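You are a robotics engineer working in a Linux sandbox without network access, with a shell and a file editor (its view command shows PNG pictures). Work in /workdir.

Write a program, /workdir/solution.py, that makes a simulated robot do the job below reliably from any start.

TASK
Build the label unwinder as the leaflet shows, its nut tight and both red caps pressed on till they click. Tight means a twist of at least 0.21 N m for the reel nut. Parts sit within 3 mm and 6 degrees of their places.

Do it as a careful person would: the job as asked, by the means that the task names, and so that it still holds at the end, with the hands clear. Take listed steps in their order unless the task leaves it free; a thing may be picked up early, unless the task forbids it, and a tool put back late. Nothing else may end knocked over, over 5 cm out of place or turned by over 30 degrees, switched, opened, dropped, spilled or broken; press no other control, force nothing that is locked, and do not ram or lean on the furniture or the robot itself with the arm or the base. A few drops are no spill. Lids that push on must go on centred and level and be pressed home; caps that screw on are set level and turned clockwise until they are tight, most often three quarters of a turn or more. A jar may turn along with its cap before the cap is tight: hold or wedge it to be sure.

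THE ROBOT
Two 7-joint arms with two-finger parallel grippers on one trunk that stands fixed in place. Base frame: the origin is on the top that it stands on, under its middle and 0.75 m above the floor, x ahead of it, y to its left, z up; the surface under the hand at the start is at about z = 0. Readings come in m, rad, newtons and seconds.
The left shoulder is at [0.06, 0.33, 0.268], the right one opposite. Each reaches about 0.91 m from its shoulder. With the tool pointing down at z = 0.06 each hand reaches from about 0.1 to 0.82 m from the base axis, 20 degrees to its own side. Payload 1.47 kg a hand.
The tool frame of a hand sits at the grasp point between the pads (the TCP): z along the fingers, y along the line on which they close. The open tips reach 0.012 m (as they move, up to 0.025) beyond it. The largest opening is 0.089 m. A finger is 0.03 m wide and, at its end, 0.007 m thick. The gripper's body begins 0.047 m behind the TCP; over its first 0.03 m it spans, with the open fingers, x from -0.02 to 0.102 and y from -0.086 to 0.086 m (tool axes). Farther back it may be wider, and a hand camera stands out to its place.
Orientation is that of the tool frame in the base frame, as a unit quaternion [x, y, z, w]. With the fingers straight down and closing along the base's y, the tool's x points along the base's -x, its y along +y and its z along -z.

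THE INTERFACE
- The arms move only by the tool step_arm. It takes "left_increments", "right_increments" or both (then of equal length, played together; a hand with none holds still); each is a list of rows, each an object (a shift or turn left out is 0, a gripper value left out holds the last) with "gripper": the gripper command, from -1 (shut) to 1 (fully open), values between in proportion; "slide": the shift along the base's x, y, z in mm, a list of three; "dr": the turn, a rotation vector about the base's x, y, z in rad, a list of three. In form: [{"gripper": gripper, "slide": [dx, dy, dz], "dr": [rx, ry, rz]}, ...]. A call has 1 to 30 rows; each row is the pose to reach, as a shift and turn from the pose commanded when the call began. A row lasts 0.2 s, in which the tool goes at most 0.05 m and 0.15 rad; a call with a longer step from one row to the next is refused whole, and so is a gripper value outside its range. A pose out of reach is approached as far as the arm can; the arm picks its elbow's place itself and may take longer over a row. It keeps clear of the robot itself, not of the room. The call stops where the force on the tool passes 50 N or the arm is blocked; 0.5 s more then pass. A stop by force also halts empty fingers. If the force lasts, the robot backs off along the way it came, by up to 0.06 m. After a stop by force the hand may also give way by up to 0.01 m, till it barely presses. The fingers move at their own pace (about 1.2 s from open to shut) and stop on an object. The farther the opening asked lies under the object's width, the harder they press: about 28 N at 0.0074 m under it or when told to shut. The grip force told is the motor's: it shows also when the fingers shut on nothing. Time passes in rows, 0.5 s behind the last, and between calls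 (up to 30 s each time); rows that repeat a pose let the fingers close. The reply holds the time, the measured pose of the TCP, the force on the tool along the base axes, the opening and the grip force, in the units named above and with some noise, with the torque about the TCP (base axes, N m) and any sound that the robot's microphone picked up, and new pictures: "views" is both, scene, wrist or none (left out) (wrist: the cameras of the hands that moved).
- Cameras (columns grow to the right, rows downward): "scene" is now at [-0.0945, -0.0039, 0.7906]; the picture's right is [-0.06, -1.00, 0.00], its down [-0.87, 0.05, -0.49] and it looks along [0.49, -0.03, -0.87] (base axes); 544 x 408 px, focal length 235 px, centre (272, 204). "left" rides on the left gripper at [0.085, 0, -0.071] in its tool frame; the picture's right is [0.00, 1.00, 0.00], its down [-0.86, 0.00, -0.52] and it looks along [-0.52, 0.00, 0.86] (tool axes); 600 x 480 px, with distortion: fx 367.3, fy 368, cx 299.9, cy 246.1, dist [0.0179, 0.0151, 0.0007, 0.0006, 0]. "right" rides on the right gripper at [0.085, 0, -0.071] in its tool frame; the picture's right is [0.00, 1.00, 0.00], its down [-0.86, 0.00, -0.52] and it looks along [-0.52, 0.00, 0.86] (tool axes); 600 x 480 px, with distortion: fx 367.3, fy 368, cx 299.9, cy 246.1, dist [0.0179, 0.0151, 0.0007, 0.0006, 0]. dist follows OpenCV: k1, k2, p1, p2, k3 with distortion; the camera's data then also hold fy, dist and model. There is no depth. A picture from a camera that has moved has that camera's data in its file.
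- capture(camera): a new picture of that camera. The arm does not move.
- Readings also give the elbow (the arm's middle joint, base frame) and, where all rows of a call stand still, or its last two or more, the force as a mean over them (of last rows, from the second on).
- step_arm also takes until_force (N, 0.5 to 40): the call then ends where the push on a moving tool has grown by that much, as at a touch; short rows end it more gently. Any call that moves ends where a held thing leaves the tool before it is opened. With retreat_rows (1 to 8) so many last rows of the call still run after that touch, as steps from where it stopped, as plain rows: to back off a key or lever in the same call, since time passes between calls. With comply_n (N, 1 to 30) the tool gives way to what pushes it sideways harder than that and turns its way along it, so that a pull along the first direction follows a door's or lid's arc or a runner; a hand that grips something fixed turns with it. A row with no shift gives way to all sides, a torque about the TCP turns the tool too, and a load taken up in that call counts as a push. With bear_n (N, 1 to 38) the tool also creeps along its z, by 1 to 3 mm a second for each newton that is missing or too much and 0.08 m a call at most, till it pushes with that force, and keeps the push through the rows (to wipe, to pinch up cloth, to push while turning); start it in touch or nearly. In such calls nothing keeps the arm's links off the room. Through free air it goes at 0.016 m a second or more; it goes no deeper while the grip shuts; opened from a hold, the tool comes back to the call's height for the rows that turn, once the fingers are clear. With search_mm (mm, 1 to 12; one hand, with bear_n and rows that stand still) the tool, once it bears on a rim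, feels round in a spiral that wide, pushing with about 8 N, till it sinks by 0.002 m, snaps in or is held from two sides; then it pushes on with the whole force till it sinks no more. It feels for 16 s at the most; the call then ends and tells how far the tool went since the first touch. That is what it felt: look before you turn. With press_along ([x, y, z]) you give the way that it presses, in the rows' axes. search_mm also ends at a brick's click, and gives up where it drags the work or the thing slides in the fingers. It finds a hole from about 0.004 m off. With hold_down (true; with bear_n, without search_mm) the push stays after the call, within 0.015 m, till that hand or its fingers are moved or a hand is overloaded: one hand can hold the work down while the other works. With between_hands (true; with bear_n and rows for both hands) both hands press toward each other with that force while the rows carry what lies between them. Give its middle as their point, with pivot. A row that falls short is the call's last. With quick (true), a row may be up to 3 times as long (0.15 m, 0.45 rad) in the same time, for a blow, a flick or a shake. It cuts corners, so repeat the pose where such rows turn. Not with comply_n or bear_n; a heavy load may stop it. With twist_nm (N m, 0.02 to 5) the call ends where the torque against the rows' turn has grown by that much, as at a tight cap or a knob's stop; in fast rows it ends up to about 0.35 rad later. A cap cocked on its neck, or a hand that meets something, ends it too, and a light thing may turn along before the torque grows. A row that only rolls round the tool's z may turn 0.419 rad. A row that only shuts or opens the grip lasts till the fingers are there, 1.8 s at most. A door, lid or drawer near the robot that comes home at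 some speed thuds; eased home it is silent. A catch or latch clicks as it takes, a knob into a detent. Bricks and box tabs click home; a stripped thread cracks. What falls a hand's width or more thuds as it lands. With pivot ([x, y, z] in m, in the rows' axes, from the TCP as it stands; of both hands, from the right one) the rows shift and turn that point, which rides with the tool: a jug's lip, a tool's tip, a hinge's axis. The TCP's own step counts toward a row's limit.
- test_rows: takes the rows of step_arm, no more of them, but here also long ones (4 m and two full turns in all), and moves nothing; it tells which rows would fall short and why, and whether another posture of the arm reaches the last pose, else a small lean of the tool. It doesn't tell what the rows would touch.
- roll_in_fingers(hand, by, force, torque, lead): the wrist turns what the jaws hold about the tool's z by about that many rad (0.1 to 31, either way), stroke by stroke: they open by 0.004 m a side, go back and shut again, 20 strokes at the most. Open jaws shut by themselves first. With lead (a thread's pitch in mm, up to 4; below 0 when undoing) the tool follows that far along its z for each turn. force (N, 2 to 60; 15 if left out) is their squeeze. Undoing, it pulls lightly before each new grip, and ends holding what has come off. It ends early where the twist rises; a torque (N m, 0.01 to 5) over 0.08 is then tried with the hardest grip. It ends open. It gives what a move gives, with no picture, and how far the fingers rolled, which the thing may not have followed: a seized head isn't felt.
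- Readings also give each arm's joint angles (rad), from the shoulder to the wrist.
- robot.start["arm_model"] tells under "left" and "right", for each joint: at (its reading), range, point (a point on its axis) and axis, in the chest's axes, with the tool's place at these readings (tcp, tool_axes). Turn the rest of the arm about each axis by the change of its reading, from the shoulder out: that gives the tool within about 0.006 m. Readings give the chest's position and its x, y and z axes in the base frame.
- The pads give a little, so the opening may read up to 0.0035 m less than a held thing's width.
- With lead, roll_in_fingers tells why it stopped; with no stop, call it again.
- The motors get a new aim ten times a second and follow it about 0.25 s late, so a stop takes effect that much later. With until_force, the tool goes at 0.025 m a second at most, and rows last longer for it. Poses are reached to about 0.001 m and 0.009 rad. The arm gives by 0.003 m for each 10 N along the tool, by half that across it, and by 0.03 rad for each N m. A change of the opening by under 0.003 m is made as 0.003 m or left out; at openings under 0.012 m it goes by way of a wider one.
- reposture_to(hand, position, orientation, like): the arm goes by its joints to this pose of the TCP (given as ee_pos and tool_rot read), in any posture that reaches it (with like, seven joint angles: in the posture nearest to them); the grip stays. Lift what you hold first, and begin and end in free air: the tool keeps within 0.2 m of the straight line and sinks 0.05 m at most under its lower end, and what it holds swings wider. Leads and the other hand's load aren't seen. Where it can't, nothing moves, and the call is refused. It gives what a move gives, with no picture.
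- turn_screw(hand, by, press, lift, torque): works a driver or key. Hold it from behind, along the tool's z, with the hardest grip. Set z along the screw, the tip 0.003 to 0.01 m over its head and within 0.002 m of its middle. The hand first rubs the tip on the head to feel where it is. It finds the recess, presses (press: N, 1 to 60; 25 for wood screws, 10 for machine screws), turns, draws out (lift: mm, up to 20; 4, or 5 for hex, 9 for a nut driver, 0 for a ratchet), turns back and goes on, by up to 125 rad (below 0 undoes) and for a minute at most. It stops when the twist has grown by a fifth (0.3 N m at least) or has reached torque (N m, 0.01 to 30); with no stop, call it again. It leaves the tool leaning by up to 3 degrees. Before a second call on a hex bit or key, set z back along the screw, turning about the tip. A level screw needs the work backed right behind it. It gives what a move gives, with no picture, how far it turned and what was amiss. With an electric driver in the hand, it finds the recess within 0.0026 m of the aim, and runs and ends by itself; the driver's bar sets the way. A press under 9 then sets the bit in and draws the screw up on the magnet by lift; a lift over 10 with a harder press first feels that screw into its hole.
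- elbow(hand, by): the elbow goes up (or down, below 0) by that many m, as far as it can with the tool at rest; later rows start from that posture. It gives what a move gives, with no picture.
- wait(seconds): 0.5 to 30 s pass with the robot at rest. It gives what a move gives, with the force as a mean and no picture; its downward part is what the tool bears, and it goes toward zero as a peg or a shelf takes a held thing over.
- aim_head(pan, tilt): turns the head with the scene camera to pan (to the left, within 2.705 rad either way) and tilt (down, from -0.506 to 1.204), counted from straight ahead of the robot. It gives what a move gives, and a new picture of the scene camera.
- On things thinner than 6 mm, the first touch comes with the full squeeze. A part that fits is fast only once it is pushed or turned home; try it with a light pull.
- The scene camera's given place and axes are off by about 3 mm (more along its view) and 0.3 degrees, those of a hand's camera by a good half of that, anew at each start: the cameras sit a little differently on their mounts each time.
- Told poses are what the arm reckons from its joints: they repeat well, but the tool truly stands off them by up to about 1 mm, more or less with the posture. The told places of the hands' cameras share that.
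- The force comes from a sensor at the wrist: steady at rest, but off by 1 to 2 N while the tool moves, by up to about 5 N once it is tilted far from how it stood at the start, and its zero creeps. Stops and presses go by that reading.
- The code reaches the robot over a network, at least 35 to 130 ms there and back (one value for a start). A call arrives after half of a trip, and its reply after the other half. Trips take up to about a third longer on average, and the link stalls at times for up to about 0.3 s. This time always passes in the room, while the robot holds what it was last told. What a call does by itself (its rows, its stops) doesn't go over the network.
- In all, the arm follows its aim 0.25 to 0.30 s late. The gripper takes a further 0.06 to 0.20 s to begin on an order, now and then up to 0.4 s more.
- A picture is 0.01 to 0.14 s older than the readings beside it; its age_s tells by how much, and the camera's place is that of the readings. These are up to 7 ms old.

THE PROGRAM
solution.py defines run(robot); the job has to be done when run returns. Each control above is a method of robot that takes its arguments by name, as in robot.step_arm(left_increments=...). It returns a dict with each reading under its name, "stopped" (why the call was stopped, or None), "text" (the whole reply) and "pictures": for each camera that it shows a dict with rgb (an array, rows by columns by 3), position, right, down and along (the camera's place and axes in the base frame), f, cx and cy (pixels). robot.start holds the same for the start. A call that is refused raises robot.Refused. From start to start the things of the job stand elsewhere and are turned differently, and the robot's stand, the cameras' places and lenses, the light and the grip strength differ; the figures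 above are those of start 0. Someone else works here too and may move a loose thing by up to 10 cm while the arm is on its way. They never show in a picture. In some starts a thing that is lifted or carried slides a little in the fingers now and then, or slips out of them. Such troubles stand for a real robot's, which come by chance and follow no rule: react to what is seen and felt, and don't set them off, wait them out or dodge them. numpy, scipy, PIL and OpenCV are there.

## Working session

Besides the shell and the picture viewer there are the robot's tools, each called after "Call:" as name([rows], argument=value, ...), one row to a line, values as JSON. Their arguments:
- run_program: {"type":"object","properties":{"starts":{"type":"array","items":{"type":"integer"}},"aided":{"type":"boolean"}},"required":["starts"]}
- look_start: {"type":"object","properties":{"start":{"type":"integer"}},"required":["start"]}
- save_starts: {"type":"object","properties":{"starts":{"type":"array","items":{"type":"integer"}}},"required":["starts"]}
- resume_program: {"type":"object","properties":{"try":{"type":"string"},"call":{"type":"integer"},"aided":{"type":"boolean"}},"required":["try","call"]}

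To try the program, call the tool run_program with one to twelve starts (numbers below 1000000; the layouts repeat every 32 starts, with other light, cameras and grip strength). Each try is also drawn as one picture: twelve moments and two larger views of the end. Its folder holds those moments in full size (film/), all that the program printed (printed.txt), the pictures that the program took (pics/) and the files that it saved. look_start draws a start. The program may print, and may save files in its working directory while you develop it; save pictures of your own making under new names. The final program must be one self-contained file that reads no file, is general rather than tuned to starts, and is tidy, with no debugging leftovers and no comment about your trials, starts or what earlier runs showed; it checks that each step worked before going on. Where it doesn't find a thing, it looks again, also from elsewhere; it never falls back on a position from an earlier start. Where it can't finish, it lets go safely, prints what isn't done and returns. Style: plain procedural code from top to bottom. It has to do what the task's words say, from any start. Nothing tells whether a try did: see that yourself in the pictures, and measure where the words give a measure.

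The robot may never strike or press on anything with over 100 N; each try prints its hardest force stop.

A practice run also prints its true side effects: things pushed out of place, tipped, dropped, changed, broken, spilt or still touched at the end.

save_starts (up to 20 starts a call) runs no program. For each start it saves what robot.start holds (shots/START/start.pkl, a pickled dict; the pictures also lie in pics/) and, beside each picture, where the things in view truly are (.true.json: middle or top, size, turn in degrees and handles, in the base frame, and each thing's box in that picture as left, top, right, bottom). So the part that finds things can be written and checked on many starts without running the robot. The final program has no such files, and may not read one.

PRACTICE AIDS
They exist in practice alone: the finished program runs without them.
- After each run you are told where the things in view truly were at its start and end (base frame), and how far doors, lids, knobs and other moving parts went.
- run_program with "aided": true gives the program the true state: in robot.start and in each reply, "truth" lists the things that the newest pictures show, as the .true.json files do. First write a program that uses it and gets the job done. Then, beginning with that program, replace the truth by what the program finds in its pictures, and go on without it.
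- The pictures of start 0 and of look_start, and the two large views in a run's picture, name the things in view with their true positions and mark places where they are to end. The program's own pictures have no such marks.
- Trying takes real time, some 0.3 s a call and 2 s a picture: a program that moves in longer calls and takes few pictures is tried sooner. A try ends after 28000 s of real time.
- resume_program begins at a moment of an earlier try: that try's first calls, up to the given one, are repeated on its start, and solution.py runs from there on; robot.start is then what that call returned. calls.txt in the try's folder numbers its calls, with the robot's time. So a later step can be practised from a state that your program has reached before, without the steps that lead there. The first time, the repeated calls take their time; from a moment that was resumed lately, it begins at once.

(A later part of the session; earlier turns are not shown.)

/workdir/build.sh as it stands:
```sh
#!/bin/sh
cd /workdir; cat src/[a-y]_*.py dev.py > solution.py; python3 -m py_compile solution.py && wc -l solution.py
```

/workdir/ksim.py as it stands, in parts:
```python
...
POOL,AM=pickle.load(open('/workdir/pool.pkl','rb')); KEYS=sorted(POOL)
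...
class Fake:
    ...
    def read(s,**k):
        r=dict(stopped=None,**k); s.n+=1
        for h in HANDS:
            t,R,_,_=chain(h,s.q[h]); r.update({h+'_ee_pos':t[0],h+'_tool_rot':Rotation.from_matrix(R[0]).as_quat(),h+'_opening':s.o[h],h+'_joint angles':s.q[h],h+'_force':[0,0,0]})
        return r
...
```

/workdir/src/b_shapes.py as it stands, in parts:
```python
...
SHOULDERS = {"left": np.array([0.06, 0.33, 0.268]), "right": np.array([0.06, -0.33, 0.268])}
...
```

```bash
cd /workdir && cat src/h_plan.py; cat ksim.py
```

```text
# ---------------------------------------------------------------- planning grips and places

# Where the jaws take a part: its width there, the two ends of that stretch along its axis,
# and how far down the axis the fingertips go in a grip from the top.
GRIPS = dict(bush=(0.032, -0.006, 0.006, -0.0035), disc=(0.024, -0.0075, 0.0105, -0.001),
             roll=(0.056, -0.021, 0.021, -0.002), nut=(0.0275, -0.003, 0.008, -0.003),
             roller=(0.020, -0.0275, 0.0275, 0.005), cap=(0.016, -0.008, 0.006, -0.004),
             plate=(0.004, -0.030, 0.030, 0.006))
# The tilt from which a part that is let go falls back onto its foot.
STEADY = dict(bush=0.5, disc=0.3, roll=0.35, nut=0.4, roller=0.1, cap=0.4, plate=0.03)
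ASIDES = (0, -0.004, 0.004, -0.008, 0.008, -0.011, 0.011)
PADS = np.array([0.0, 0.0, 0.018])
PALM = 0.047
HOVER = 0.06
OVER_ALL = 0.12
RELEASE = 0.012


def cost_of(option):
    return option["cost"]


def in_hand(kind, across, slant, aside, depth, height):
    """A part in the tool's axes, between pads that close along its x, y or z axis (`across` is 0, 1 or 2).

    Its length leans towards the camera by `slant`; its middle line, `height` from the part's middle,
    passes `aside` of the pads' middle and `depth` behind the fingertips."""
    width = 2 * np.abs(skin(kind)[:, across]).max() if across else GRIPS[kind][0]
    frame = turn([0, np.pi - slant, 0])
    place = [aside, 0, tip_reach(width) - depth] - height * frame[:, 2]
    quarter = turn(np.pi / 2 * np.array([across == 2, 0, across == 0]))
    return thing(kind, place, frame @ quarter, width=width, across=across, slant=slant, dig=0.0)


@functools.cache
def other_holds(kind):
    """Ways to hold a round part by its two ends, or the plate by two opposite edges; each with its cost.

    A plate that lies flat offers its edges only to a corner of each pad, which has to dig down to the table."""
    if kind != "plate":
        return [[dict(in_hand(kind, 2, 0.0, aside, depth, 0.0), cost=1 + 30 * abs(aside) - 100 * depth)
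                 for aside in ASIDES for depth in (0.0, 0.003, 0.006)]]
    found = [[], []]
    for across, side, degrees, bite in itertools.product((1, 2), (1, -1), (45, 55, 65, 75, 90), (0.0008, 0.004, 0.01)):
        slant = np.radians(degrees)
        aside = side * (0.015 * (degrees < 90) - bite * np.cos(slant))
        load = in_hand(kind, across, side * slant, aside, bite * np.sin(slant), 0.008)
        found[across - 1].append(dict(load, cost=2 - slant - 100 * bite, dig=max(0.0, 0.0028 - bite)))
    return found


@functools.cache
def holds(kind, straight):
    """Firm ways to hold a part, in line with the tool or else at a slant, each with its cost."""
    width, low, high, tips = GRIPS[kind]
    if straight:
        slants = np.array([0, 0.3, 0.55, 0.7, 0.8] if kind == "plate" else [0])
        depths, heights = (0, -0.002, -0.004), [tips]
    else:
        slants = np.radians([20, 35, 45, 55, 65, 75, 90, 110, 135, 150, 160, 180])
        depths = (-0.001, 0.001, 0.003, 0.005, 0.007, 0.011, 0.02)
        heights = (low + high) / 2 + np.array([0, 0.014] if high > 0.025 else [0])
    found, balls = [], hand_balls(width + 0.004)
    for slant, aside, depth, height in itertools.product(np.union1d(slants, -slants), ASIDES, depths, heights):
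        load = in_hand(kind, 0, slant, aside, depth, height)
        line = load["place"] + np.linspace(low, high, 25)[:, None] * load["frame"][:, 2]
        bites = np.minimum(0.0145 - np.abs(line[:, 0]), tip_reach(width) - line[:, 2])
        on_pad = (high - low) * np.mean(bites > 0.001)
        if on_pad > 0.0045 and bites.max() > 0.0029 and np.min(distance_to(balls[:, :3], body(load)) - balls[:, 3]) > 0:
            cost = 20 * abs(aside) + 80 * max(0, 0.012 - on_pad) + 150 * max(0, 0.007 - bites.max())
            found.append(dict(load, cost=cost + 2 * straight * abs(slant)))
    return sorted(found, key=cost_of)


def grips(item, loads, skew=0.0):
    """The ways to take a part, as one of these loads, that the hand has room for; each with its cost.

    With a skew, the hand stands turned by that much about the upright, and the closing pads swing the part round."""
    if not loads:
        return []
    kind, width = item["kind"], loads[0]["width"]
    spins = turn(np.outer(np.arange(0, 24, 12 if kind == "plate" else 1) * np.pi / 12, UP))
    if kind in LIKE_ENDS:
        spins = np.concatenate([spins, turn([np.pi, 0, 0]) @ spins])
    frames = item["frame"] @ spins[:, None] @ np.array([load["frame"].T for load in loads])
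    usable = (frames[..., 2, 2] < -np.cos(1.15)) & (np.abs(frames[..., 2, 1]) < 0.45) & (frames[..., 2, 0] > -0.8)
    loads, frames = [loads[i] for i in np.nonzero(usable)[1]], frames[usable]
    if not loads:
        return []
    pads = item["place"] + apply(frames, [PADS - load["place"] for load in loads])
    frames = turn(skew * UP) @ frames
    places = pads - frames @ PADS
    beds, standing = within(floors([item]), item["place"], 0.15), covers([item], item["place"], 0.25) + KEEP_OUT
    costs = np.array([load["cost"] for load in loads]) + 2 * np.abs(frames[:, 2, 1]) + 0.3 * (1 + frames[:, 2, 2])
    for place, frame in state["failed grips"]:
        costs += 2.5 * (length(places - place) < 0.008) * (length(turn_between(frames, frame)) < 0.5)
    shut = balls_gap(places, frames, hand_balls(width), beds)
    found, some = [], np.flatnonzero(shut > 0.0008)
    for spare in (0.016, 0.009, 0.005):
        opening = width / np.cos(skew) + 0.03 * abs(np.tan(skew)) + spare
        balls = hand_balls(opening)
        low = np.minimum(shut[some], balls_gap(places[some], frames[some], balls, beds))
        gap = np.min([balls_gap(places[some] + offset, frames[some], balls, standing)
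                      for offset in (0, -0.02 * frames[some, :, 2], -0.04 * frames[some, :, 2], 0.03 * UP)], 0)
        extra = (2 * ramp(gap, 0.008, 0) ** 2 + 0.4 * ramp(gap, 0.02, 0) + ramp(low, 0.003, 0)
                 + ramp(spare, 0.016, 0) ** 2 + 5 * abs(skew))
        found += [dict(place=places[i], frame=frames[i], load=loads[i], opening=opening, cost=costs[i] + more)
                  for i, more, fine in zip(some, extra, (low > 0.0008) & (gap > 0.0005)) if fine]
    return found


def reachable(hand, options, skip, offsets):
    """Those poses that the arm can take, also when shifted by the offsets; the first offset gives their joints."""
    if not options:
        return []
    places, frames = (np.array([option[key] for option in options]) for key in ("place", "frame"))
    wrist, solids = hand_balls(0.03)[-3:], obstacles(hand, skip)
    joints, gaps = zip(*(postures(hand, places + frames @ own + world, frames, wrist, solids)
                         for own, world in offsets))
    gaps = np.min(gaps, 0)
    extra = ramp(gaps, 0.04, 0) + effort(hand, joints[0]) + 0.4 * (hand != state["active"])
    return sorted((dict(options[i], hand=hand, joints=joints[0][i], cost=options[i]["cost"] + extra[i])
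                   for i in np.flatnonzero(gaps > 0.008)), key=cost_of)


def cheapest_of_each(options, sort_of):
    """Of each sort of option the cheapest one, cheapest first."""
    return sorted({sort_of(option): option for option in sorted(options, key=cost_of)[::-1]}.values(), key=cost_of)


def reachable_grips(item, options):
    """For each hand and each sort of hold, the best of these grips that the arm can take."""
    options = cheapest_of_each(options, lambda grip: tuple(grip["frame"].round(2).flat))
    offsets = [(-HOVER * UP, 0), (0 * UP, 0), (0 * UP, HOVER * UP)]
    options = [grip for hand in HANDS for grip in reachable(hand, options, [item], offsets)]
    return cheapest_of_each(options, lambda grip: (grip["hand"], grip["load"]["across"], grip["load"]["slant"]))


def upright(load, yaw):
    """The tool's frame that holds its load upright, turned to yaw."""
    return turn(np.multiply.outer(yaw, UP)) @ load["frame"].T


def release_height(load, seat):
    """How high a part's middle is when it is let go: on its seat, unless the spindle would meet the palm first."""
    over_spindle = np.array_equal(seat[:2], SPINDLE[:2])
    return max(seat[2], over_spindle * (SPINDLE[2] + 0.003 - PALM - load["place"][2]))


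def entry_of(seat):
    """The top of the spindle, pin or slot that belongs to a seat."""
    return min([SPINDLE, SLOT, *PINS], key=lambda top: length((top - seat)[:2]))


def fittings(hand, load, seat):
    """The ways in which this hand can put its load on the seat, with the joints for a look beforehand."""
    kind, base = load["kind"], known("base")[0]
    yaws = bearing(base["frame"][:, 0]) + np.arange(0, 24, 12 if kind == "plate" else 1) * np.pi / 12
    frames = upright(load, yaws)
    height = release_height(load, seat)
    places = point_of(base, seat * [1, 1, 0] + height * UP) - frames @ load["place"]
    strokes = np.linspace(-1, 1, 5) if kind == "nut" else [0]
    gaps = np.min([balls_gap(places, turn(stroke * UP) @ frames, hand_balls(load["width"] + RELEASE), bodies())
                   for stroke in strokes], 0)
    towards = frames[:, :, 0] @ (base["place"] - point_of(base, seat))
    costs = ramp(gaps, 0.01, 0) - 8 * np.minimum(towards, 0) + 0.4 * (frames[:, :, 0] @ base["frame"][:, 0]) ** 4
    options = [dict(place=place, frame=frame, yaw=yaw, cost=cost)
               for place, frame, yaw, cost, gap in zip(places, frames, yaws, costs, gaps) if gap > 0.0015]
    bottom, entry = height - depth_below(kind, np.eye(3)), entry_of(seat)[2]
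    back = np.array([0.012 - SHAPES[kind][0]["half"][:2].max() * (1.3 if kind == "disc" else 1), 0, 0])
    rise = max(entry + 0.04, OVER_ALL) - bottom
    return reachable(hand, options, [], [(back, rise * UP), (0 * UP, (entry - bottom) * UP), (0 * UP, 0)])


def free_spots(kind, skip):
    """Level places on the table and the boards with nothing near, each with its distance from things."""
    base, scene = known("base")[0], state["pictures"][0]
    spots = np.array([[x, y, 0] for x in np.arange(0.1, 0.7, 0.025) for y in np.arange(-0.55, 0.45, 0.025)])
    radius = length(skin(kind)[:, :2]).max()
    slabs = [dict(solid, half=solid["half"] + UP) for name in BOARDS for solid in body(known(name)[0])[:1]]
    edge = distance_to(spots, slabs)
    bare = sample(cv2.blur(likeness(scene, "table") * scene["clear"], (9, 9)), project(scene, spots)[0])
    close = distance_to(spots, slabs + body(base)) < 0.15
    spots[edge < 0, 2] = BOARD_TOP
    room = distance_to(spots + 0.012 * UP, covers(skip, base["place"], 1) + walls())
    fine = (np.abs(edge) > radius + 0.012) & ((edge < 0) | (bare > 0.6)) & close & (room > radius + 0.03)
    return spots[fine], np.minimum(room, np.where(edge > 0, edge + 0.03, 1))[fine]


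def landing_cost(kind, up):
    """How far from standing on its foot a part ends that is let go with this direction, in its own axes, upward."""
    tilt = np.arccos(np.clip(abs(up[2]) if kind in LIKE_ENDS else up[2], -1, 1))
    if tilt < STEADY[kind]:
        return (tilt / STEADY[kind]) ** 2
    if kind == "plate":
        return 4 if abs(up[1]) > np.cos(STEADY[kind]) else 10 - 2 * abs(up[0]) if abs(up[0]) > 0.9 else np.inf
    if abs(tilt - np.pi / 2) < 0.35 and kind != "disc":
        return 6 + 6 * abs(tilt - np.pi / 2)
    return 15 if tilt > np.pi - 0.2 else np.inf


def stances(load):
    """Leans of the hand at which it can leave its load on a flat top; cheapest first."""
    kind, found = load["kind"], []
    balls = np.vstack([hand_balls(load["width"]), hand_balls(load["width"] + RELEASE)])
    squared = wrap(2 * np.arctan2(load["frame"][0], -load["frame"][2])) / 2
    for lean in np.append(np.radians(np.arange(-50, 70, 5)), np.clip(squared, -1.2, 1.45)):
        frame = hand_frame(0.0, lean)
        cost = landing_cost(kind, frame[2] @ load["frame"])
        if cost < np.inf:
            height = depth_below(kind, frame @ load["frame"]) - frame[2] @ load["place"]
            drop = max(0, 0.0015 - np.min(height + balls[:, :3] @ frame[2] - balls[:, 3]))
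            if drop < 0.025 * STEADY[kind]:
                found.append(dict(lean=lean, height=height + drop, drop=drop, cost=cost + 400 * drop + 0.6 * lean ** 2))
    return sorted(found, key=cost_of)


def resting_places(hand, load, seat, skip=()):
    """Where this hand can set its load down, best so that a hand that serves the seat can take it from above."""
    spots, room = free_spots(load["kind"], skip)
    served = np.zeros(len(spots), bool)
    for taker in HANDS:
        if any(fittings(taker, straight, seat) for straight in holds(load["kind"], True)[:1]):
            for yaw in (0.0, np.pi):
                frames = np.tile(hand_frame(yaw), (len(spots), 1, 1))
                served |= np.all([postures(taker, spots + height * UP, frames, hand_balls(0.05)[-6:],
                                           obstacles(taker, skip))[1] > 0.015 for height in (0.03, 0.13)], 0)
    costs = 8 * np.maximum(0, 0.09 - room) + length(spots - [0.35, 0, 0]) + 4 * ~served
    order = np.argsort(costs)[:80]
    balls, found = hand_balls(load["width"] + RELEASE), []
    for stance in cheapest_of_each(stances(load), lambda way: round(way["lean"] / 0.25)):
        if not found or stance["cost"] + costs.min() + 0.5 < found[0]["cost"]:
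            frames = np.repeat([hand_frame(yaw, stance["lean"]) for yaw in np.arange(12) * np.pi / 6], len(order), 0)
            places = np.tile(spots[order], (12, 1)) - (frames @ load["place"]) * [1, 1, 0] + stance["height"] * UP
            gaps = balls_gap(places, frames, balls, covers(skip, known("base")[0]["place"], 1))
            gaps[balls_gap(places, frames, balls, floors(skip)) < 0.001] = 0
            totals = stance["cost"] + np.tile(costs[order], 12) + ramp(gaps, 0.03, 0)
            options = [dict(stance, place=places[i], frame=frames[i], cost=totals[i])
                       for i in np.flatnonzero(gaps > 0.008)]
            found += reachable(hand, options, skip, [(0 * UP, 0.05 * UP), (0 * UP, 0), (-HOVER * UP, 0)])
            found.sort(key=cost_of)
    return found


def plan_grip(item, seat):
    """The best way to take a part: straight, by a hand that can fit it, or else so as to set it down afresh."""
    kind = item["kind"]
    for grip in reachable_grips(item, grips(item, holds(kind, True))):
        if grip["cost"] < 3.2 and fittings(grip["hand"], grip["load"], seat):
            return dict(grip, direct=True)
    options, best = [], None
    for loads in [holds(kind, True), holds(kind, False)] + other_holds(kind):
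        loads = [dict(load, cost=load["cost"] + way["cost"]) for load in loads for way in stances(load)[:1]]
        swings = kind == "roller" and abs(item["frame"][2, 2]) < 0.1 and not any(load["across"] for load in loads)
        for skew in (0, -0.35, 0.35, -0.6, 0.6) if swings else (0,):
            options += grips(item, loads, skew)
    for grip in reachable_grips(item, options)[:12]:
        if best is None or grip["cost"] + 4.5 < best["cost"]:
            for rest in resting_places(grip["hand"], grip["load"], seat, [item])[:1]:
                cost = 3 + grip["cost"] + rest["cost"] - stances(grip["load"])[0]["cost"]
                best = dict(grip, direct=False, cost=cost) if best is None or cost < best["cost"] else best
    return best
"""offline planning test with ideal sight and an ideal robot:  python3 ksim.py first last"""
import glob,pickle,sys,time,copy,traceback
for f in sorted(glob.glob('/workdir/src/[a-y]_*.py')): exec(compile(open(f).read(),f,'exec'))
np.set_printoptions(precision=3,suppress=True,linewidth=200)
POOL,AM=pickle.load(open('/workdir/pool.pkl','rb')); KEYS=sorted(POOL)
def room(th):
    r,g=th[2]['place'],th[3]['place']; return (r+g)/2,turn(bearing(g-r)*UP)
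def carry(items,a,b):
    R=b[1]@a[1].T; return [dict(t,place=b[0]+R@(t['place']-a[0]),frame=R@t['frame']) for t in items]
def pts(t):
    if t['kind'] in BOARDS+('base',):
        h=SHAPES[t['kind']][0]['half']; return t['place']+outline(h[0],h[1],.006)@t['frame'].T
    return t['place']+skin(t['kind'])@t['frame'].T
def slabs(ts): return [s for t in ts for s in body(t)+(placed([SLAB],t['place'],t['frame']) if t['kind']=='base' else [])]
def layout(seed):
    rng=np.random.default_rng(seed)
    while True:
        A,B,C,D=(POOL[k] for k in rng.choice(KEYS,4)); o,R=room(A); W=(o+rng.normal(0,.008,3)*[1,1,0],turn(rng.normal(0,.03)*UP)@R)
        lf,base=carry(B[:2],room(B),W); base['frame']=turn(rng.normal(0,.15)*UP)@base['frame']; base['place']=base['place']*[1,1,0]
        reel=carry([t for t in C if t['kind'] in ('reel board','disc','roll','bush')],room(C),W)
        guide=carry([t for t in D if t['kind'] in ('guide board','plate','cap','roller','nut')],room(D),W)
        G=[[base],reel,guide]
        if all(distance_to(np.vstack([pts(t) for t in g]),slabs([t for h in G if h is not g for t in h]+[lf])+TRUNK).min()>.002 for g in G): break
    th=[lf,base,reel[0],guide[0]]+reel[1:]+guide[1:]; state['things']=th
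    for t in th[4:]:
        t['sure']=t['frame'][2,2]>.9999
        if t['kind']!='plate' and rng.uniform()<.25:
            for _ in range(40):
                fr=frame_along(heading(rng.uniform(0,6.3))) if t['kind'] in('roller','nut','cap') and rng.uniform()<.4 else np.eye(3)
                p=(t['place']+rng.uniform(.03,.09)*heading(rng.uniform(0,6.3)))*[1,1,0]; p[2]=ground(p,[t])+depth_below(t['kind'],fr)
                n=dict(t,place=p,frame=fr); q=pts(n)
                if distance_to(q,floors([t])).min()>-1e-4 and distance_to(q,covers([t],p,.3)).min()>.006 and np.ptp(ground(q,[t]))==0 and ground(p,[t])<.01:
                    t.update(n,sure=False); break
    return th
class Refused(Exception): pass
class Fake:
    Refused=Refused
    def __init__(s):
        s.q={h:np.append(PARKED,0.) for h in HANDS}; s.o={h:FULL_OPENING for h in HANDS}; s.n=0; s.want=None
        s.start=dict(s.read(),arm_model=AM); s.start['chest position']=[0,0,.268]
    def read(s,**k):
        r=dict(stopped=None,**k); s.n+=1
        for h in HANDS:
            t,R,_,_=chain(h,s.q[h]); r.update({h+'_ee_pos':t[0],h+'_tool_rot':Rotation.from_matrix(R[0]).as_quat(),h+'_opening':s.o[h],h+'_joint angles':s.q[h],h+'_force':[0,0,0]})
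        return r
    def reposture_to(s,hand,position,orientation,like): s.q[hand]=np.array(like); return s.read()
    def step_arm(s,**k):
        h='left' if 'left_increments' in k else 'right'; t,R,_,_=chain(h,s.q[h]); lim=np.array(AM[h]['range'])
        for row in k[h+'_increments']:
            if 'gripper' in row: s.o[h]=max((row['gripper']+1)/2*FULL_OPENING,s.want or 0)
            if 'slide' in row:
                q,m=converge(h,s.q[h],t+np.array(row['slide'])/1000,turn(np.array(row['dr'],float))@R,6); s.q[h]=q[0]
                if m[0]>1e-3 or np.any(q[0]<lim[:,0]+.03) or np.any(q[0]>lim[:,1]-.03): EV.append(f'!LIMIT{q[0].round(2).tolist()}'); break
        g=arm_gap(h,s.q[h],hand_balls(.03)[-3:],obstacles(h))[0]
        if g<0: EV.append(f'!ARM{g:.3f}')
        for n,S in (('trunk',TRUNK),('leaflet',body(known('leaflet')[0])),('wall',walls())):
            g=balls_gap(*chain(h,s.q[h])[:2],hand_balls(s.o[h]),S)[0]
            if g<0: EV.append(f'!{n}{g:.3f}')
        return s.read(heard='snap' if k.get('bear_n',0)>10 else None)
    def roll_in_fingers(s,**k): return dict(s.read(),stopped='torque asked',**{'fingers rolled':1})
EV=[]; SNAP=[]; _print=print
def print(*a): EV.append('<'+' '.join(map(str,a)).replace('Trying again: ','')[:70]+'>')
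def note(*a):
    if a[0]=='plan': EV.append(f"|{a[1]['kind']}:{a[2][0]}"+('' if a[3] else f"*{a[4]:.0f}"))
def snap(c):
    if c=='scene': return {}
    t,R=pose_of(c); return dict(position=t+R@CAMERA,tool=(t,R))
def sight_base(p): return dict(known('base')[0],support=.9)
def find_base(hand):
    b=known('base')[0]; views(hand,b['place']+.04*UP,BASE_VIEW,3,[b]+fitted()); state['mount'][hand]=0
def survey():
    state['things']=TH; state['pictures']=[dict(clear=np.ones((20,20),'f'))]
    for k in BOARDS[::-1]: look(known(k)[0]['place'],WIDE_VIEW,known(k))
def likeness(p,m): return p['clear']
def project(p,x): return np.full(x.shape[:-1]+(2,),10.),0
def inspect(item):
    look(item['place'],CLOSE_VIEW,[item],telling_side(item)); item['sure']=True; return True
def last_look(hand,item): return item['place']
def measure_load(hand,p): check_hold(hand); state['robot'].want=None
def sight_on_post(item,seat,P):
    b=known('base')[0]; item.update(place=point_of(b,seat),frame=b['frame'],sure=True); return .002 if len(P)==1 and RNG.uniform()<.3 else 0.
_pick=pick_up
def pick_up(item,grip): state['robot'].want=grip['load']['width']; _pick(item,grip)
_set=set_down
def set_down(hand,seat):
    _set(hand,seat); t=state['things'][-1]; z=t['frame'][:,2]; k=t['kind']
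    if k!='plate':
        t['frame']=np.eye(3) if (abs(z[2]) if k in LIKE_ENDS else z[2])>.8 else frame_along(z*[1,1,0]) if z[2]>-.8 else frame_along([1e-3,0,-1])
        t['place'][2]=ground(t['place'],[t])+depth_below(k,t['frame'])
_take=take
def take(kind,seat):
    SNAP.append(copy.deepcopy({k:v for k,v in state.items() if k!='robot'})); _take(kind,seat)
def prepare(seed):
    global TH,RNG
    state.clear(); state.update(arm_model=AM,chest=np.array([0,0,.268])); TH=layout(seed); RNG=np.random.default_rng(seed); EV.clear(); SNAP.clear()
def reload(seed,i=-1):
    state.clear(); state.update(pickle.load(open(f'/workdir/ks/{seed}.pkl','rb'))[i])
if __name__=='__main__':
    for seed in (range(int(sys.argv[1]),int(sys.argv[2])) if ',' not in sys.argv[1] else map(int,sys.argv[1].strip(',').split(','))):
        prepare(seed); t0=time.time(); rb=Fake()
        try: run(rb)
        except Exception: EV.append('!CRASH '+traceback.format_exc())
        ok='<The unwinder is built.>' in EV; odd=[e for e in EV if e[0] in '<!' and 'built' not in e]
        ev=[e for i,e in enumerate(EV) if i==0 or e!=EV[i-1]]
        _print(seed,'ok' if ok else 'FAIL',f'{time.time()-t0:.0f}s',rb.n,'regrasps',sum('*' in e for e in EV),' '.join(ev)[:900] if odd or not ok else '',flush=True)
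        if odd or not ok: pickle.dump(SNAP,open(f'/workdir/ks/{seed}.pkl','wb'))
```

```bash
cd /workdir && export OMP_NUM_THREADS=1 OPENBLAS_NUM_THREADS=1 && ./build.sh && awk 'length>120 {print FILENAME": "FNR}' src/*.py; (nohup python3 ksim.py 12 90 > ks_a.txt 2>&1 &) ; (nohup python3 ksim.py 90 170 > ks_b.txt 2>&1 &) ; sleep 240; cat ks_a.txt ks_b.txt
```

```text
1857 solution.py
src/i_work.py: 133
12 ok 26s 234 regrasps 2 |bush:l |disc:l |roll:r |disc:r |nut:r*55 !wall-0.022 !wall-0.025 !wall-0.026 |nut:r |roller:r |roller:r*65 |roller:r |cap:r |plate:r <The unwinder is built.>
13 ok 33s 280 regrasps 5 
14 ok 33s 236 regrasps 3 
15 ok 15s 224 regrasps 2 
16 ok 62s 213 regrasps 2 
17 ok 23s 227 regrasps 2 
18 ok 26s 237 regrasps 3 
19 ok 20s 213 regrasps 2 
90 ok 12s 199 regrasps 1 |bush:r |disc:r |roll:r |disc:r |nut:r*-55 |nut:r |roller:r |cap:r !wall-0.005 |plate:r <The unwinder is built.>
91 ok 20s 202 regrasps 1 |bush:r |disc:r |roll:r |disc:r |nut:r |roller:r |cap:r !wall-0.008 |cap:r*75 |cap:r |plate:r <The unwinder is built.>
92 ok 37s 258 regrasps 4 
93 ok 13s 199 regrasps 1 
94 ok 18s 209 regrasps 1 
95 ok 21s 210 regrasps 2 |bush:r |disc:r |roll:r |disc:r |nut:r |roller:r |roller:r*65 |roller:r |cap:r !wall-0.025 |cap:r*-45 |cap:r |plate:r <The unwinder is built.>
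96 ok 27s 244 regrasps 3 
97 ok 7s 183 regrasps 0 
98 ok 21s 234 regrasps 2 
99 ok 17s 220 regrasps 2 
100 ok 12s 211 regrasps 1 
```

```bash
cd /workdir && export OMP_NUM_THREADS=1 OPENBLAS_NUM_THREADS=1 && cat > q1.py <<'E'
exec(open('ksim.py').read().split("if __name__")[0])
out=[]
for k in KEYS:
    th=POOL[k]; lf=th[0]
    xs=[((t['place']-lf['place'])@lf['frame'])[0] for t in th[4:]]
    out.append((k,round(max(xs),3),round(((SHOULDERS['right']-lf['place'])@lf['frame'])[0]+.24,3)))
_print(out)
E
python3 q1.py
```

```text
[(0, np.float64(0.376), np.float64(0.45)), (1, np.float64(0.353), np.float64(0.188)), (2, np.float64(0.295), np.float64(0.279)), (3, np.float64(0.352), np.float64(0.207)), (4, np.float64(0.3), np.float64(0.486)), (5, np.float64(0.347), np.float64(0.202)), (6, np.float64(0.31), np.float64(0.232)), (8, np.float64(0.362), np.float64(0.216)), (10, np.float64(0.348), np.float64(0.138)), (11, np.float64(0.368), np.float64(0.275)), (12, np.float64(0.4), np.float64(0.58)), (13, np.float64(0.32), np.float64(0.527)), (14, np.float64(0.353), np.float64(0.201)), (15, np.float64(0.376), np.float64(0.28)), (16, np.float64(0.343), np.float64(0.221)), (17, np.float64(0.352), np.float64(0.522)), (18, np.float64(0.337), np.float64(0.217)), (19, np.float64(0.448), np.float64(0.096)), (20, np.float64(0.326), np.float64(0.546)), (21, np.float64(0.397), np.float64(0.24)), (22, np.float64(0.297), np.float64(0.415)), (23, np.float64(0.358), np.float64(0.204)), (24, np.float64(0.363), np.float64(0.255)), (25, np.float64(0.376), np.float64(0.232)), (26, np.float64(0.371), np.float64(0.218)), (27, np.float64(0.375), np.float64(0.634)), (28, np.float64(0.373), np.float64(0.019)), (29, np.float64(0.406), np.float64(0.278)), (30, np.float64(0.31), np.float64(0.552))]
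```

Call:
run_program(starts=[297,295,319,306,304,303,300,309,311,313,314,316])

```text
start 297: the program ran to its end; ended at 619 s after 250 calls; force stops 0; side effects: none; picture: runs/030_start297/film.png
truly, at the start (base frame, m): unwinder base middle [0.332, -0.106, 0.054], turned -146.0 degrees; reel disc middle [0.106, 0.175, 0.019], turned 133.0 degrees; reel disc middle [0.222, 0.084, 0.019], turned -38.0 degrees; pickup label roll middle [0.067, 0.081, 0.029], turned -38.0 degrees; brass bush middle [0.128, 0.004, 0.014], turned -25.0 degrees; guide roller middle [0.417, -0.221, 0.036], turned -104.0 degrees; guide roller middle [0.572, -0.216, 0.036], turned -76.0 degrees; peel plate middle [0.583, -0.258, 0.038], turned -43.0 degrees; reel nut middle [0.514, -0.196, 0.016], turned -25.0 degrees; pin cap middle [0.487, -0.232, 0.016], turned -8.0 degrees; pin cap middle [0.594, -0.286, 0.016], turned -149.0 degrees; unwinder leaflet middle [0.472, 0.107, 0.133], turned -46.0 degrees; guide board middle [0.512, -0.246, 0.012], turned -43.0 degrees; right window handle middle [0.492, 0.319, 0.527], turned to 0.0 degrees (shut 0.0, open 90.0); reel board middle [0.15, 0.09, 0.004], turned -38.0 degrees
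truly, at the end (base frame, m): unwinder base middle [0.332, -0.106, 0.054], turned -146.0 degrees; reel disc middle [0.373, -0.078, 0.083], turned 165.0 degrees; reel disc middle [0.373, -0.077, 0.038], turned -87.0 degrees; guide roller middle [0.27, -0.121, 0.044], turned -110.0 degrees; guide roller middle [0.321, -0.152, 0.044], turned -29.0 degrees; peel plate middle [0.266, -0.186, 0.046], turned 34.0 degrees; reel nut middle [0.373, -0.078, 0.102], turned -58.0 degrees; pin cap middle [0.27, -0.121, 0.08], turned 49.0 degrees; pin cap middle [0.321, -0.152, 0.08], turned 14.0 degrees; right window handle middle [0.492, 0.319, 0.527], turned to 0.0 degrees (shut 0.0, open 90.0)
truly, parts that move: right window handle turns from 0 (shut) to 90 (open) degrees: 0 at the start, 0 to 0 on the way, 0 at the end
The unwinder is built.

start 295: the program ran to its end; ended at 770 s after 322 calls; force stops 0; side effects: none; picture: runs/030_start295/film.png
truly, at the start (base frame, m): unwinder base middle [0.324, -0.143, 0.054], turned -156.0 degrees; reel disc middle [0.151, 0.144, 0.019], turned -41.0 degrees; reel disc middle [0.242, 0.066, 0.019], turned -41.0 degrees; pickup label roll middle [0.087, 0.07, 0.029], turned -41.0 degrees; brass bush middle [0.178, -0.009, 0.014], turned -41.0 degrees; guide roller middle [0.644, -0.392, 0.009], turned -133.0 degrees; guide roller middle [0.679, -0.236, 0.009], turned -54.0 degrees; peel plate middle [0.631, -0.29, 0.038], turned -42.0 degrees; reel nut middle [0.576, -0.331, 0.016], turned -1.0 degrees; pin cap middle [0.542, -0.358, 0.016], turned -69.0 degrees; pin cap middle [0.552, -0.267, 0.016], turned -13.0 degrees; unwinder leaflet middle [0.532, 0.049, 0.133], turned -44.0 degrees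; guide board middle [0.559, -0.28, 0.012], turned -42.0 degrees
truly, at the end (base frame, m): unwinder base middle [0.324, -0.143, 0.054], turned -156.0 degrees; reel disc middle [0.369, -0.122, 0.083], turned -102.0 degrees; reel disc middle [0.37, -0.121, 0.038], turned -56.0 degrees; guide roller middle [0.261, -0.147, 0.044], turned -178.0 degrees; guide roller middle [0.305, -0.186, 0.044], turned -63.0 degrees; peel plate middle [0.245, -0.21, 0.046], turned -156.0 degrees; reel nut middle [0.369, -0.122, 0.102], turned 31.0 degrees; pin cap middle [0.26, -0.147, 0.08], turned -109.0 degrees; pin cap middle [0.305, -0.186, 0.08], turned 68.0 degrees; right window handle middle [0.526, 0.285, 0.527], turned to 0.0 degrees (shut 0.0, open 90.0)
truly, parts that move: right window handle turns from 0 (shut) to 90 (open) degrees: 0 at the start, 0 to 0 on the way, 0 at the end
The unwinder is built.

start 319: the program ran to its end; ended at 736 s after 316 calls; force stops 0; side effects: none; picture: runs/030_start319/film.png
truly, at the start (base frame, m): unwinder base middle [0.313, -0.159, 0.054], turned -44.0 degrees; reel disc middle [0.128, 0.194, 0.017], turned 41.0 degrees; reel disc middle [0.215, 0.012, 0.019], turned 132.0 degrees; pickup label roll middle [0.089, 0.075, 0.029], turned -53.0 degrees; brass bush middle [0.132, -0.034, 0.014], turned -150.0 degrees; guide roller middle [0.47, -0.307, 0.036], turned 105.0 degrees; guide roller middle [0.378, -0.419, 0.009], turned -56.0 degrees; peel plate middle [0.545, -0.376, 0.038], turned -53.0 degrees; reel nut middle [0.358, -0.333, 0.012], turned 133.0 degrees; pin cap middle [0.495, -0.362, 0.016], turned 3.0 degrees; pin cap middle [0.497, -0.264, 0.016], turned 60.0 degrees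; unwinder leaflet middle [0.483, 0.008, 0.133], turned -53.0 degrees; guide board middle [0.477, -0.352, 0.012], turned -53.0 degrees; reel board middle [0.171, 0.062, 0.004], turned -53.0 degrees
truly, at the end (base frame, m): unwinder base middle [0.313, -0.159, 0.054], turned -44.0 degrees; reel disc middle [0.277, -0.124, 0.083], turned 22.0 degrees; reel disc middle [0.277, -0.124, 0.038], turned 63.0 degrees; guide roller middle [0.341, -0.216, 0.044], turned -79.0 degrees; guide roller middle [0.36, -0.16, 0.044], turned 99.0 degrees; peel plate middle [0.405, -0.207, 0.046], turned -43.0 degrees; reel nut middle [0.277, -0.124, 0.102], turned -41.0 degrees; pin cap middle [0.36, -0.16, 0.08], turned -58.0 degrees; pin cap middle [0.341, -0.216, 0.08], turned 54.0 degrees; right window handle middle [0.554, 0.209, 0.527], turned to 0.0 degrees (shut 0.0, open 90.0)
truly, parts that move: right window handle turns from 0 (shut) to 90 (open) degrees: 0 at the start, 0 to 0 on the way, 0 at the end
The unwinder is built.

start 306: the program ran to its end; ended at 885 s after 360 calls; force stops 0; side effects: none; picture: runs/030_start306/film.png
truly, at the start (base frame, m): unwinder base middle [0.259, -0.22, 0.054], turned -154.0 degrees; reel disc middle [0.132, 0.167, 0.019], turned 54.0 degrees; reel disc middle [0.22, 0.028, 0.019], turned -56.0 degrees; pickup label roll middle [0.072, 0.073, 0.029], turned -56.0 degrees; brass bush middle [0.111, 0.024, 0.014], turned 6.0 degrees; guide roller middle [0.318, -0.33, 0.028], turned -15.0 degrees; guide roller middle [0.374, -0.408, 0.036], turned 25.0 degrees; peel plate middle [0.504, -0.417, 0.038], turned -64.0 degrees; reel nut middle [0.436, -0.501, 0.013], turned -159.0 degrees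; pin cap middle [0.46, -0.431, 0.016], turned 25.0 degrees; pin cap middle [0.413, -0.335, 0.016], turned 63.0 degrees; unwinder leaflet middle [0.5, -0.052, 0.133], turned -55.0 degrees; right window handle middle [0.545, 0.182, 0.527], turned to 0.0 degrees (shut 0.0, open 90.0); guide board middle [0.441, -0.381, 0.012], turned -64.0 degrees; reel board middle [0.153, 0.055, 0.004], turned -56.0 degrees
truly, at the end (base frame, m): unwinder base middle [0.259, -0.22, 0.054], turned -154.0 degrees; reel disc middle [0.304, -0.198, 0.083], turned 52.0 degrees; reel disc middle [0.304, -0.198, 0.038], turned -144.0 degrees; guide roller middle [0.195, -0.226, 0.044], turned 159.0 degrees; guide roller middle [0.241, -0.264, 0.044], turned 114.0 degrees; peel plate middle [0.182, -0.289, 0.046], turned 26.0 degrees; reel nut middle [0.304, -0.198, 0.102], turned 121.0 degrees; pin cap middle [0.241, -0.264, 0.08], turned -137.0 degrees; pin cap middle [0.195, -0.226, 0.08], turned 84.0 degrees; right window handle middle [0.545, 0.182, 0.527], turned to 0.0 degrees (shut 0.0, open 90.0)
truly, parts that move: right window handle turns from 0 (shut) to 90 (open) degrees: 0 at the start, 0 to 0 on the way, 0 at the end; right window sash turns from 0 (shut) to 80 (open) degrees: 0 at the start, 0 to 0 on the way, 0 at the end
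The unwinder is built.

start 304: the program ran to its end; ended at 652 s after 254 calls; force stops 0; side effects: none; picture: runs/030_start304/film.png
truly, at the start (base frame, m): unwinder base middle [0.372, -0.108, 0.054], turned -61.0 degrees; reel disc middle [0.132, 0.198, 0.019], turned 43.0 degrees; reel disc middle [0.251, 0.079, 0.019], turned -48.0 degrees; pickup label roll middle [0.098, 0.103, 0.029], turned -48.0 degrees; brass bush middle [0.162, 0.044, 0.014], turned -141.0 degrees; guide roller middle [0.496, -0.273, 0.036], turned 14.0 degrees; guide roller middle [0.554, -0.169, 0.028], turned 55.0 degrees; peel plate middle [0.606, -0.313, 0.038], turned -51.0 degrees; reel nut middle [0.55, -0.287, 0.016], turned -75.0 degrees; pin cap middle [0.421, -0.28, 0.008], turned -51.0 degrees; pin cap middle [0.601, -0.219, 0.008], turned 97.0 degrees; unwinder leaflet middle [0.516, 0.075, 0.133], turned -47.0 degrees; guide board middle [0.537, -0.291, 0.012], turned -51.0 degrees; right window handle middle [0.556, 0.286, 0.527], turned to 0.0 degrees (shut 0.0, open 90.0); reel board middle [0.181, 0.097, 0.004], turned -48.0 degrees
truly, at the end (base frame, m): unwinder base middle [0.372, -0.108, 0.054], turned -61.0 degrees; reel disc middle [0.347, -0.065, 0.083], turned 111.0 degrees; reel disc middle [0.347, -0.065, 0.038], turned -54.0 degrees; guide roller middle [0.382, -0.171, 0.044], turned 30.0 degrees; guide roller middle [0.417, -0.123, 0.044], turned -59.0 degrees; peel plate middle [0.446, -0.181, 0.046], turned -60.0 degrees; reel nut middle [0.347, -0.065, 0.102], turned -88.0 degrees; pin cap middle [0.382, -0.171, 0.08], turned -105.0 degrees; right window handle middle [0.556, 0.286, 0.527], turned to 0.0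 degrees (shut 0.0, open 90.0)
truly, parts that move: right window handle turns from 0 (shut) to 90 (open) degrees: 0 at the start, 0 to 0 on the way, 0 at the end
The unwinder is built.

start 303: the program ran to its end; ended at 752 s after 333 calls; force stops 0; side effects: none; picture: runs/030_start303/film.png
truly, at the start (base frame, m): unwinder base middle [0.318, -0.108, 0.054], turned -39.0 degrees; reel disc middle [0.11, 0.185, 0.019], turned 30.0 degrees; reel disc middle [0.208, 0.075, 0.019], turned -45.0 degrees; pickup label roll middle [0.054, 0.091, 0.029], turned -45.0 degrees; brass bush middle [0.108, 0.013, 0.014], turned 64.0 degrees; guide roller middle [0.571, -0.201, 0.009], turned 142.0 degrees; guide roller middle [0.412, -0.201, 0.019], turned -130.0 degrees; peel plate middle [0.568, -0.294, 0.038], turned -45.0 degrees; reel nut middle [0.498, -0.4, 0.009], turned 68.0 degrees; pin cap middle [0.371, -0.267, 0.008], turned 5.0 degrees; pin cap middle [0.478, -0.231, 0.016], turned 72.0 degrees; unwinder leaflet middle [0.471, 0.071, 0.133], turned -50.0 degrees; guide board middle [0.497, -0.28, 0.012], turned -45.0 degrees
truly, at the end (base frame, m): unwinder base middle [0.318, -0.108, 0.054], turned -39.0 degrees; reel disc middle [0.28, -0.076, 0.083], turned 68.0 degrees; reel disc middle [0.279, -0.077, 0.038], turned -77.0 degrees; guide roller middle [0.366, -0.105, 0.044], turned -60.0 degrees; guide roller middle [0.351, -0.162, 0.044], turned -134.0 degrees; peel plate middle [0.414, -0.149, 0.046], turned 141.0 degrees; reel nut middle [0.279, -0.077, 0.102], turned 56.0 degrees; pin cap middle [0.366, -0.105, 0.08], turned 77.0 degrees; pin cap middle [0.351, -0.163, 0.08], turned -132.0 degrees; right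 window handle middle [0.497, 0.286, 0.527], turned to 0.0 degrees (shut 0.0, open 90.0)
truly, parts that move: right window handle turns from 0 (shut) to 90 (open) degrees: 0 at the start, 0 to 0 on the way, 0 at the end
The unwinder is built.

start 300: the program ran to its end; ended at 798 s after 349 calls; force stops 0; side effects: none; picture: runs/030_start300/film.png
truly, at the start (base frame, m): unwinder base middle [0.235, -0.036, 0.054], turned 139.0 degrees; reel disc middle [0.341, 0.291, 0.019], turned -96.0 degrees; reel disc middle [0.329, 0.171, 0.019], turned -96.0 degrees; pickup label roll middle [0.244, 0.3, 0.029], turned -96.0 degrees; brass bush middle [0.196, 0.17, 0.014], turned -83.0 degrees; guide roller middle [0.146, -0.275, 0.009], turned 57.0 degrees; peel plate middle [0.288, -0.338, 0.038], turned -94.0 degrees; reel nut middle [0.316, -0.29, 0.016], turned 176.0 degrees; unwinder leaflet middle [0.499, -0.022, 0.133], turned -94.0 degrees; guide board middle [0.253, -0.275, 0.012], turned -94.0 degrees; reel board middle [0.295, 0.235, 0.004], turned -96.0 degrees
truly, at the end (base frame, m): unwinder base middle [0.235, -0.036, 0.054], turned 139.0 degrees; reel disc middle [0.273, -0.069, 0.083], turned -119.0 degrees; reel disc middle [0.273, -0.07, 0.038], turned -127.0 degrees; pickup label roll middle [0.273, -0.069, 0.052], turned -177.0 degrees; guide roller middle [0.205, 0.02, 0.044], turned 23.0 degrees; guide roller middle [0.188, -0.037, 0.044], turned -127.0 degrees; peel plate middle [0.141, 0.008, 0.046], turned -41.0 degrees; reel nut middle [0.273, -0.069, 0.102], turned -119.0 degrees; pin cap middle [0.205, 0.02, 0.08], turned 96.0 degrees; pin cap middle [0.188, -0.037, 0.08], turned -64.0 degrees
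The unwinder is built.

start 309: the program ran to its end; ended at 723 s after 308 calls; force stops 0; side effects: none; picture: runs/030_start309/film.png
truly, at the start (base frame, m): unwinder base middle [0.328, -0.081, 0.054], turned -137.0 degrees; reel disc middle [0.123, 0.209, 0.019], turned 28.0 degrees; reel disc middle [0.237, 0.09, 0.019], turned -45.0 degrees; pickup label roll middle [0.146, 0.037, 0.029], turned 47.0 degrees; brass bush middle [0.006, 0.124, 0.011], turned 93.0 degrees; guide roller middle [0.518, -0.253, 0.036], turned -62.0 degrees; guide roller middle [0.453, -0.235, 0.036], turned -93.0 degrees; peel plate middle [0.595, -0.279, 0.038], turned -45.0 degrees; reel nut middle [0.506, -0.143, 0.009], turned -23.0 degrees; pin cap middle [0.646, -0.33, 0.008], turned -136.0 degrees; pin cap middle [0.496, -0.293, 0.016], turned -45.0 degrees; unwinder leaflet middle [0.508, 0.083, 0.133], turned -47.0 degrees; guide board middle [0.525, -0.265, 0.012], turned -45.0 degrees
truly, at the end (base frame, m): unwinder base middle [0.328, -0.08, 0.054], turned -137.0 degrees; reel disc middle [0.366, -0.046, 0.083], turned -53.0 degrees; reel disc middle [0.365, -0.047, 0.038], turned -79.0 degrees; guide roller middle [0.324, -0.128, 0.044], turned 89.0 degrees; guide roller middle [0.269, -0.105, 0.044], turned 22.0 degrees; peel plate middle [0.275, -0.169, 0.046], turned 43.0 degrees; reel nut middle [0.365, -0.047, 0.102], turned -40.0 degrees; pin cap middle [0.324, -0.128, 0.08], turned -24.0 degrees; pin cap middle [0.269, -0.105, 0.08], turned -50.0 degrees; right window handle middle [0.526, 0.301, 0.527], turned to 0.0 degrees (shut 0.0, open 90.0)
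truly, parts that move: right window handle turns from 0 (shut) to 90 (open) degrees: 0 at the start, 0 to 0 on the way, 0 at the end
The unwinder is built.

start 311: the program ran to its end; ended at 589 s after 250 calls; force stops 1, the hardest at 50 N; side effects: none; picture: runs/030_start311/film.png
truly, at the start (base frame, m): unwinder base middle [0.321, -0.173, 0.054], turned 62.0 degrees; reel disc middle [0.182, 0.154, 0.019], turned -49.0 degrees; reel disc middle [0.261, 0.064, 0.019], turned -49.0 degrees; pickup label roll middle [0.108, 0.09, 0.029], turned -49.0 degrees; brass bush middle [0.123, -0.05, 0.006], turned 32.0 degrees; guide roller middle [0.525, -0.328, 0.036], turned 166.0 degrees; guide roller middle [0.494, -0.172, 0.009], turned 40.0 degrees; peel plate middle [0.591, -0.342, 0.038], turned -50.0 degrees; reel nut middle [0.459, -0.244, 0.009], turned -125.0 degrees; pin cap middle [0.641, -0.333, 0.008], turned 131.0 degrees; pin cap middle [0.549, -0.428, 0.008], turned -143.0 degrees; unwinder leaflet middle [0.523, 0.025, 0.133], turned -49.0 degrees; guide board middle [0.521, -0.322, 0.012], turned -50.0 degrees
truly, at the end (base frame, m): unwinder base middle [0.32, -0.173, 0.054], turned 62.0 degrees; reel disc middle [0.225, 0.05, 0.019], turned -94.0 degrees; reel disc middle [0.297, -0.217, 0.039], turned 175.0 degrees; pickup label roll middle [0.108, 0.09, 0.029], turned -49.0 degrees; guide roller middle [0.525, -0.328, 0.036], turned 166.0 degrees; guide roller middle [0.494, -0.172, 0.009], turned 40.0 degrees; peel plate middle [0.591, -0.342, 0.038], turned -50.0 degrees; reel nut middle [0.459, -0.244, 0.009], turned -125.0 degrees; pin cap middle [0.641, -0.333, 0.008], turned 131.0 degrees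; right window handle middle [0.564, 0.242, 0.527], turned to 0.0 degrees (shut 0.0, open 90.0)
truly, parts that move: right window handle turns from 0 (shut) to 90 (open) degrees: 0 at the start, 0 to 0 on the way, 0 at the end
the right arm did not get through: stopped (right hand): the held thing left the tool; the commanded pose is now the measured one
Stopped: the disc could not be fitted. Not fitted: disc, roll, disc, nut, roller, roller, cap, cap, plate.

start 313: the program ran to its end; ended at 775 s after 347 calls; force stops 0; side effects: none; picture: runs/030_start313/film.png
truly, at the start (base frame, m): unwinder base middle [0.332, -0.166, 0.054], turned -54.0 degrees; reel disc middle [0.192, 0.131, 0.019], turned -56.0 degrees; reel disc middle [0.259, 0.031, 0.019], turned -56.0 degrees; pickup label roll middle [0.111, 0.076, 0.029], turned -56.0 degrees; brass bush middle [0.136, -0.034, 0.013], turned -115.0 degrees; guide roller middle [0.596, -0.452, 0.009], turned -150.0 degrees; guide roller middle [0.357, -0.357, 0.036], turned 41.0 degrees; peel plate middle [0.527, -0.414, 0.038], turned -58.0 degrees; reel nut middle [0.479, -0.402, 0.016], turned -165.0 degrees; pin cap middle [0.404, -0.304, 0.008], turned -153.0 degrees; pin cap middle [0.479, -0.472, 0.016], turned -169.0 degrees; right window handle middle [0.588, 0.167, 0.527], turned to 0.0 degrees (shut 0.0, open 90.0); unwinder leaflet middle [0.525, -0.052, 0.133], turned -58.0 degrees; guide board middle [0.461, -0.384, 0.012], turned -58.0 degrees; reel board middle [0.193, 0.059, 0.004], turned -56.0 degrees
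truly, at the end (base frame, m): unwinder base middle [0.332, -0.166, 0.054], turned -54.0 degrees; reel disc middle [0.302, -0.125, 0.083], turned -36.0 degrees; reel disc middle [0.302, -0.126, 0.038], turned -79.0 degrees; guide roller middle [0.378, -0.175, 0.044], turned -70.0 degrees; guide roller middle [0.349, -0.227, 0.044], turned -133.0 degrees; peel plate middle [0.413, -0.229, 0.046], turned 126.0 degrees; reel nut middle [0.302, -0.125, 0.102], turned -91.0 degrees; pin cap middle [0.378, -0.175, 0.08], turned -96.0 degrees; pin cap middle [0.349, -0.227, 0.08], turned 162.0 degrees; right window handle middle [0.588, 0.167, 0.527], turned to 0.0 degrees (shut 0.0, open 90.0)
truly, parts that move: right window handle turns from 0 (shut) to 90 (open) degrees: 0 at the start, 0 to 0 on the way, 0 at the end
The unwinder is built.

start 314: the program ran to its end; ended at 881 s after 395 calls; force stops 0; side effects: none; picture: runs/030_start314/film.png
truly, at the start (base frame, m): unwinder base middle [0.337, -0.138, 0.054], turned 42.0 degrees; reel disc middle [0.144, 0.166, 0.019], turned -48.0 degrees; reel disc middle [0.228, 0.057, 0.019], turned -42.0 degrees; pickup label roll middle [0.072, 0.1, 0.029], turned -48.0 degrees; brass bush middle [0.092, -0.03, 0.006], turned 34.0 degrees; guide roller middle [0.528, -0.274, 0.036], turned 5.0 degrees; guide roller middle [0.581, -0.403, 0.009], turned 39.0 degrees; peel plate middle [0.561, -0.338, 0.038], turned -50.0 degrees; reel nut middle [0.39, -0.333, 0.012], turned -152.0 degrees; pin cap middle [0.599, -0.284, 0.008], turned -61.0 degrees; pin cap middle [0.579, -0.361, 0.016], turned 74.0 degrees; unwinder leaflet middle [0.504, 0.021, 0.133], turned -50.0 degrees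; right window handle middle [0.535, 0.246, 0.527], turned to 0.0 degrees (shut 0.0, open 90.0); guide board middle [0.492, -0.318, 0.012], turned -50.0 degrees; reel board middle [0.155, 0.095, 0.004], turned -48.0 degrees
truly, at the end (base frame, m): unwinder base middle [0.337, -0.138, 0.054], turned 42.0 degrees; reel disc middle [0.3, -0.172, 0.083], turned -118.0 degrees; reel disc middle [0.299, -0.172, 0.038], turned 3.0 degrees; pickup label roll middle [0.299, -0.173, 0.052], turned -152.0 degrees; guide roller middle [0.396, -0.115, 0.044], turned -10.0 degrees; guide roller middle [0.341, -0.091, 0.044], turned 24.0 degrees; peel plate middle [0.391, -0.049, 0.046], turned 42.0 degrees; reel nut middle [0.3, -0.172, 0.102], turned 151.0 degrees; pin cap middle [0.341, -0.091, 0.08], turned 123.0 degrees; pin cap middle [0.396, -0.114, 0.08], turned 46.0 degrees; right window handle middle [0.535, 0.246, 0.527], turned to 0.0 degrees (shut 0.0, open 90.0)
truly, parts that move: right window handle turns from 0 (shut) to 90 (open) degrees: 0 at the start, 0 to 0 on the way, 0 at the end
The unwinder is built.

start 316: the program ran to its end; ended at 742 s after 313 calls; force stops 0; side effects: none; picture: runs/030_start316/film.png
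truly, at the start (base frame, m): unwinder base middle [0.418, -0.181, 0.054], turned -160.0 degrees; reel disc middle [0.195, 0.083, 0.019], turned -32.0 degrees; reel disc middle [0.297, 0.02, 0.019], turned -32.0 degrees; pickup label roll middle [0.143, 0.0, 0.029], turned -32.0 degrees; brass bush middle [0.201, -0.145, 0.006], turned -86.0 degrees; guide roller middle [0.533, -0.245, 0.009], turned 98.0 degrees; guide roller middle [0.71, -0.202, 0.036], turned 117.0 degrees; peel plate middle [0.739, -0.244, 0.038], turned -30.0 degrees; reel nut middle [0.714, -0.342, 0.016], turned 107.0 degrees; pin cap middle [0.768, -0.27, 0.008], turned -111.0 degrees; pin cap middle [0.545, -0.288, 0.008], turned 145.0 degrees; unwinder leaflet middle [0.54, 0.091, 0.133], turned -28.0 degrees; right window handle middle [0.519, 0.297, 0.527], turned to 0.0 degrees (shut 0.0, open 90.0); reel board middle [0.225, 0.017, 0.004], turned -32.0 degrees
truly, at the end (base frame, m): unwinder base middle [0.418, -0.181, 0.054], turned -160.0 degrees; reel disc middle [0.466, -0.164, 0.083], turned -123.0 degrees; reel disc middle [0.465, -0.164, 0.038], turned -37.0 degrees; pickup label roll middle [0.465, -0.163, 0.052], turned -143.0 degrees; guide roller middle [0.396, -0.223, 0.044], turned -114.0 degrees; guide roller middle [0.354, -0.181, 0.044], turned 74.0 degrees; peel plate middle [0.334, -0.243, 0.046], turned -160.0 degrees; reel nut middle [0.465, -0.164, 0.102], turned 91.0 degrees; pin cap middle [0.354, -0.181, 0.08], turned -96.0 degrees; pin cap middle [0.396, -0.223, 0.08], turned -88.0 degrees; right window handle middle [0.519, 0.297, 0.527], turned to 0.0 degrees (shut 0.0, open 90.0)
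truly, parts that move: right window handle turns from 0 (shut) to 90 (open) degrees: 0 at the start, 0 to 0 on the way, 0 at the end
The unwinder is built.
```

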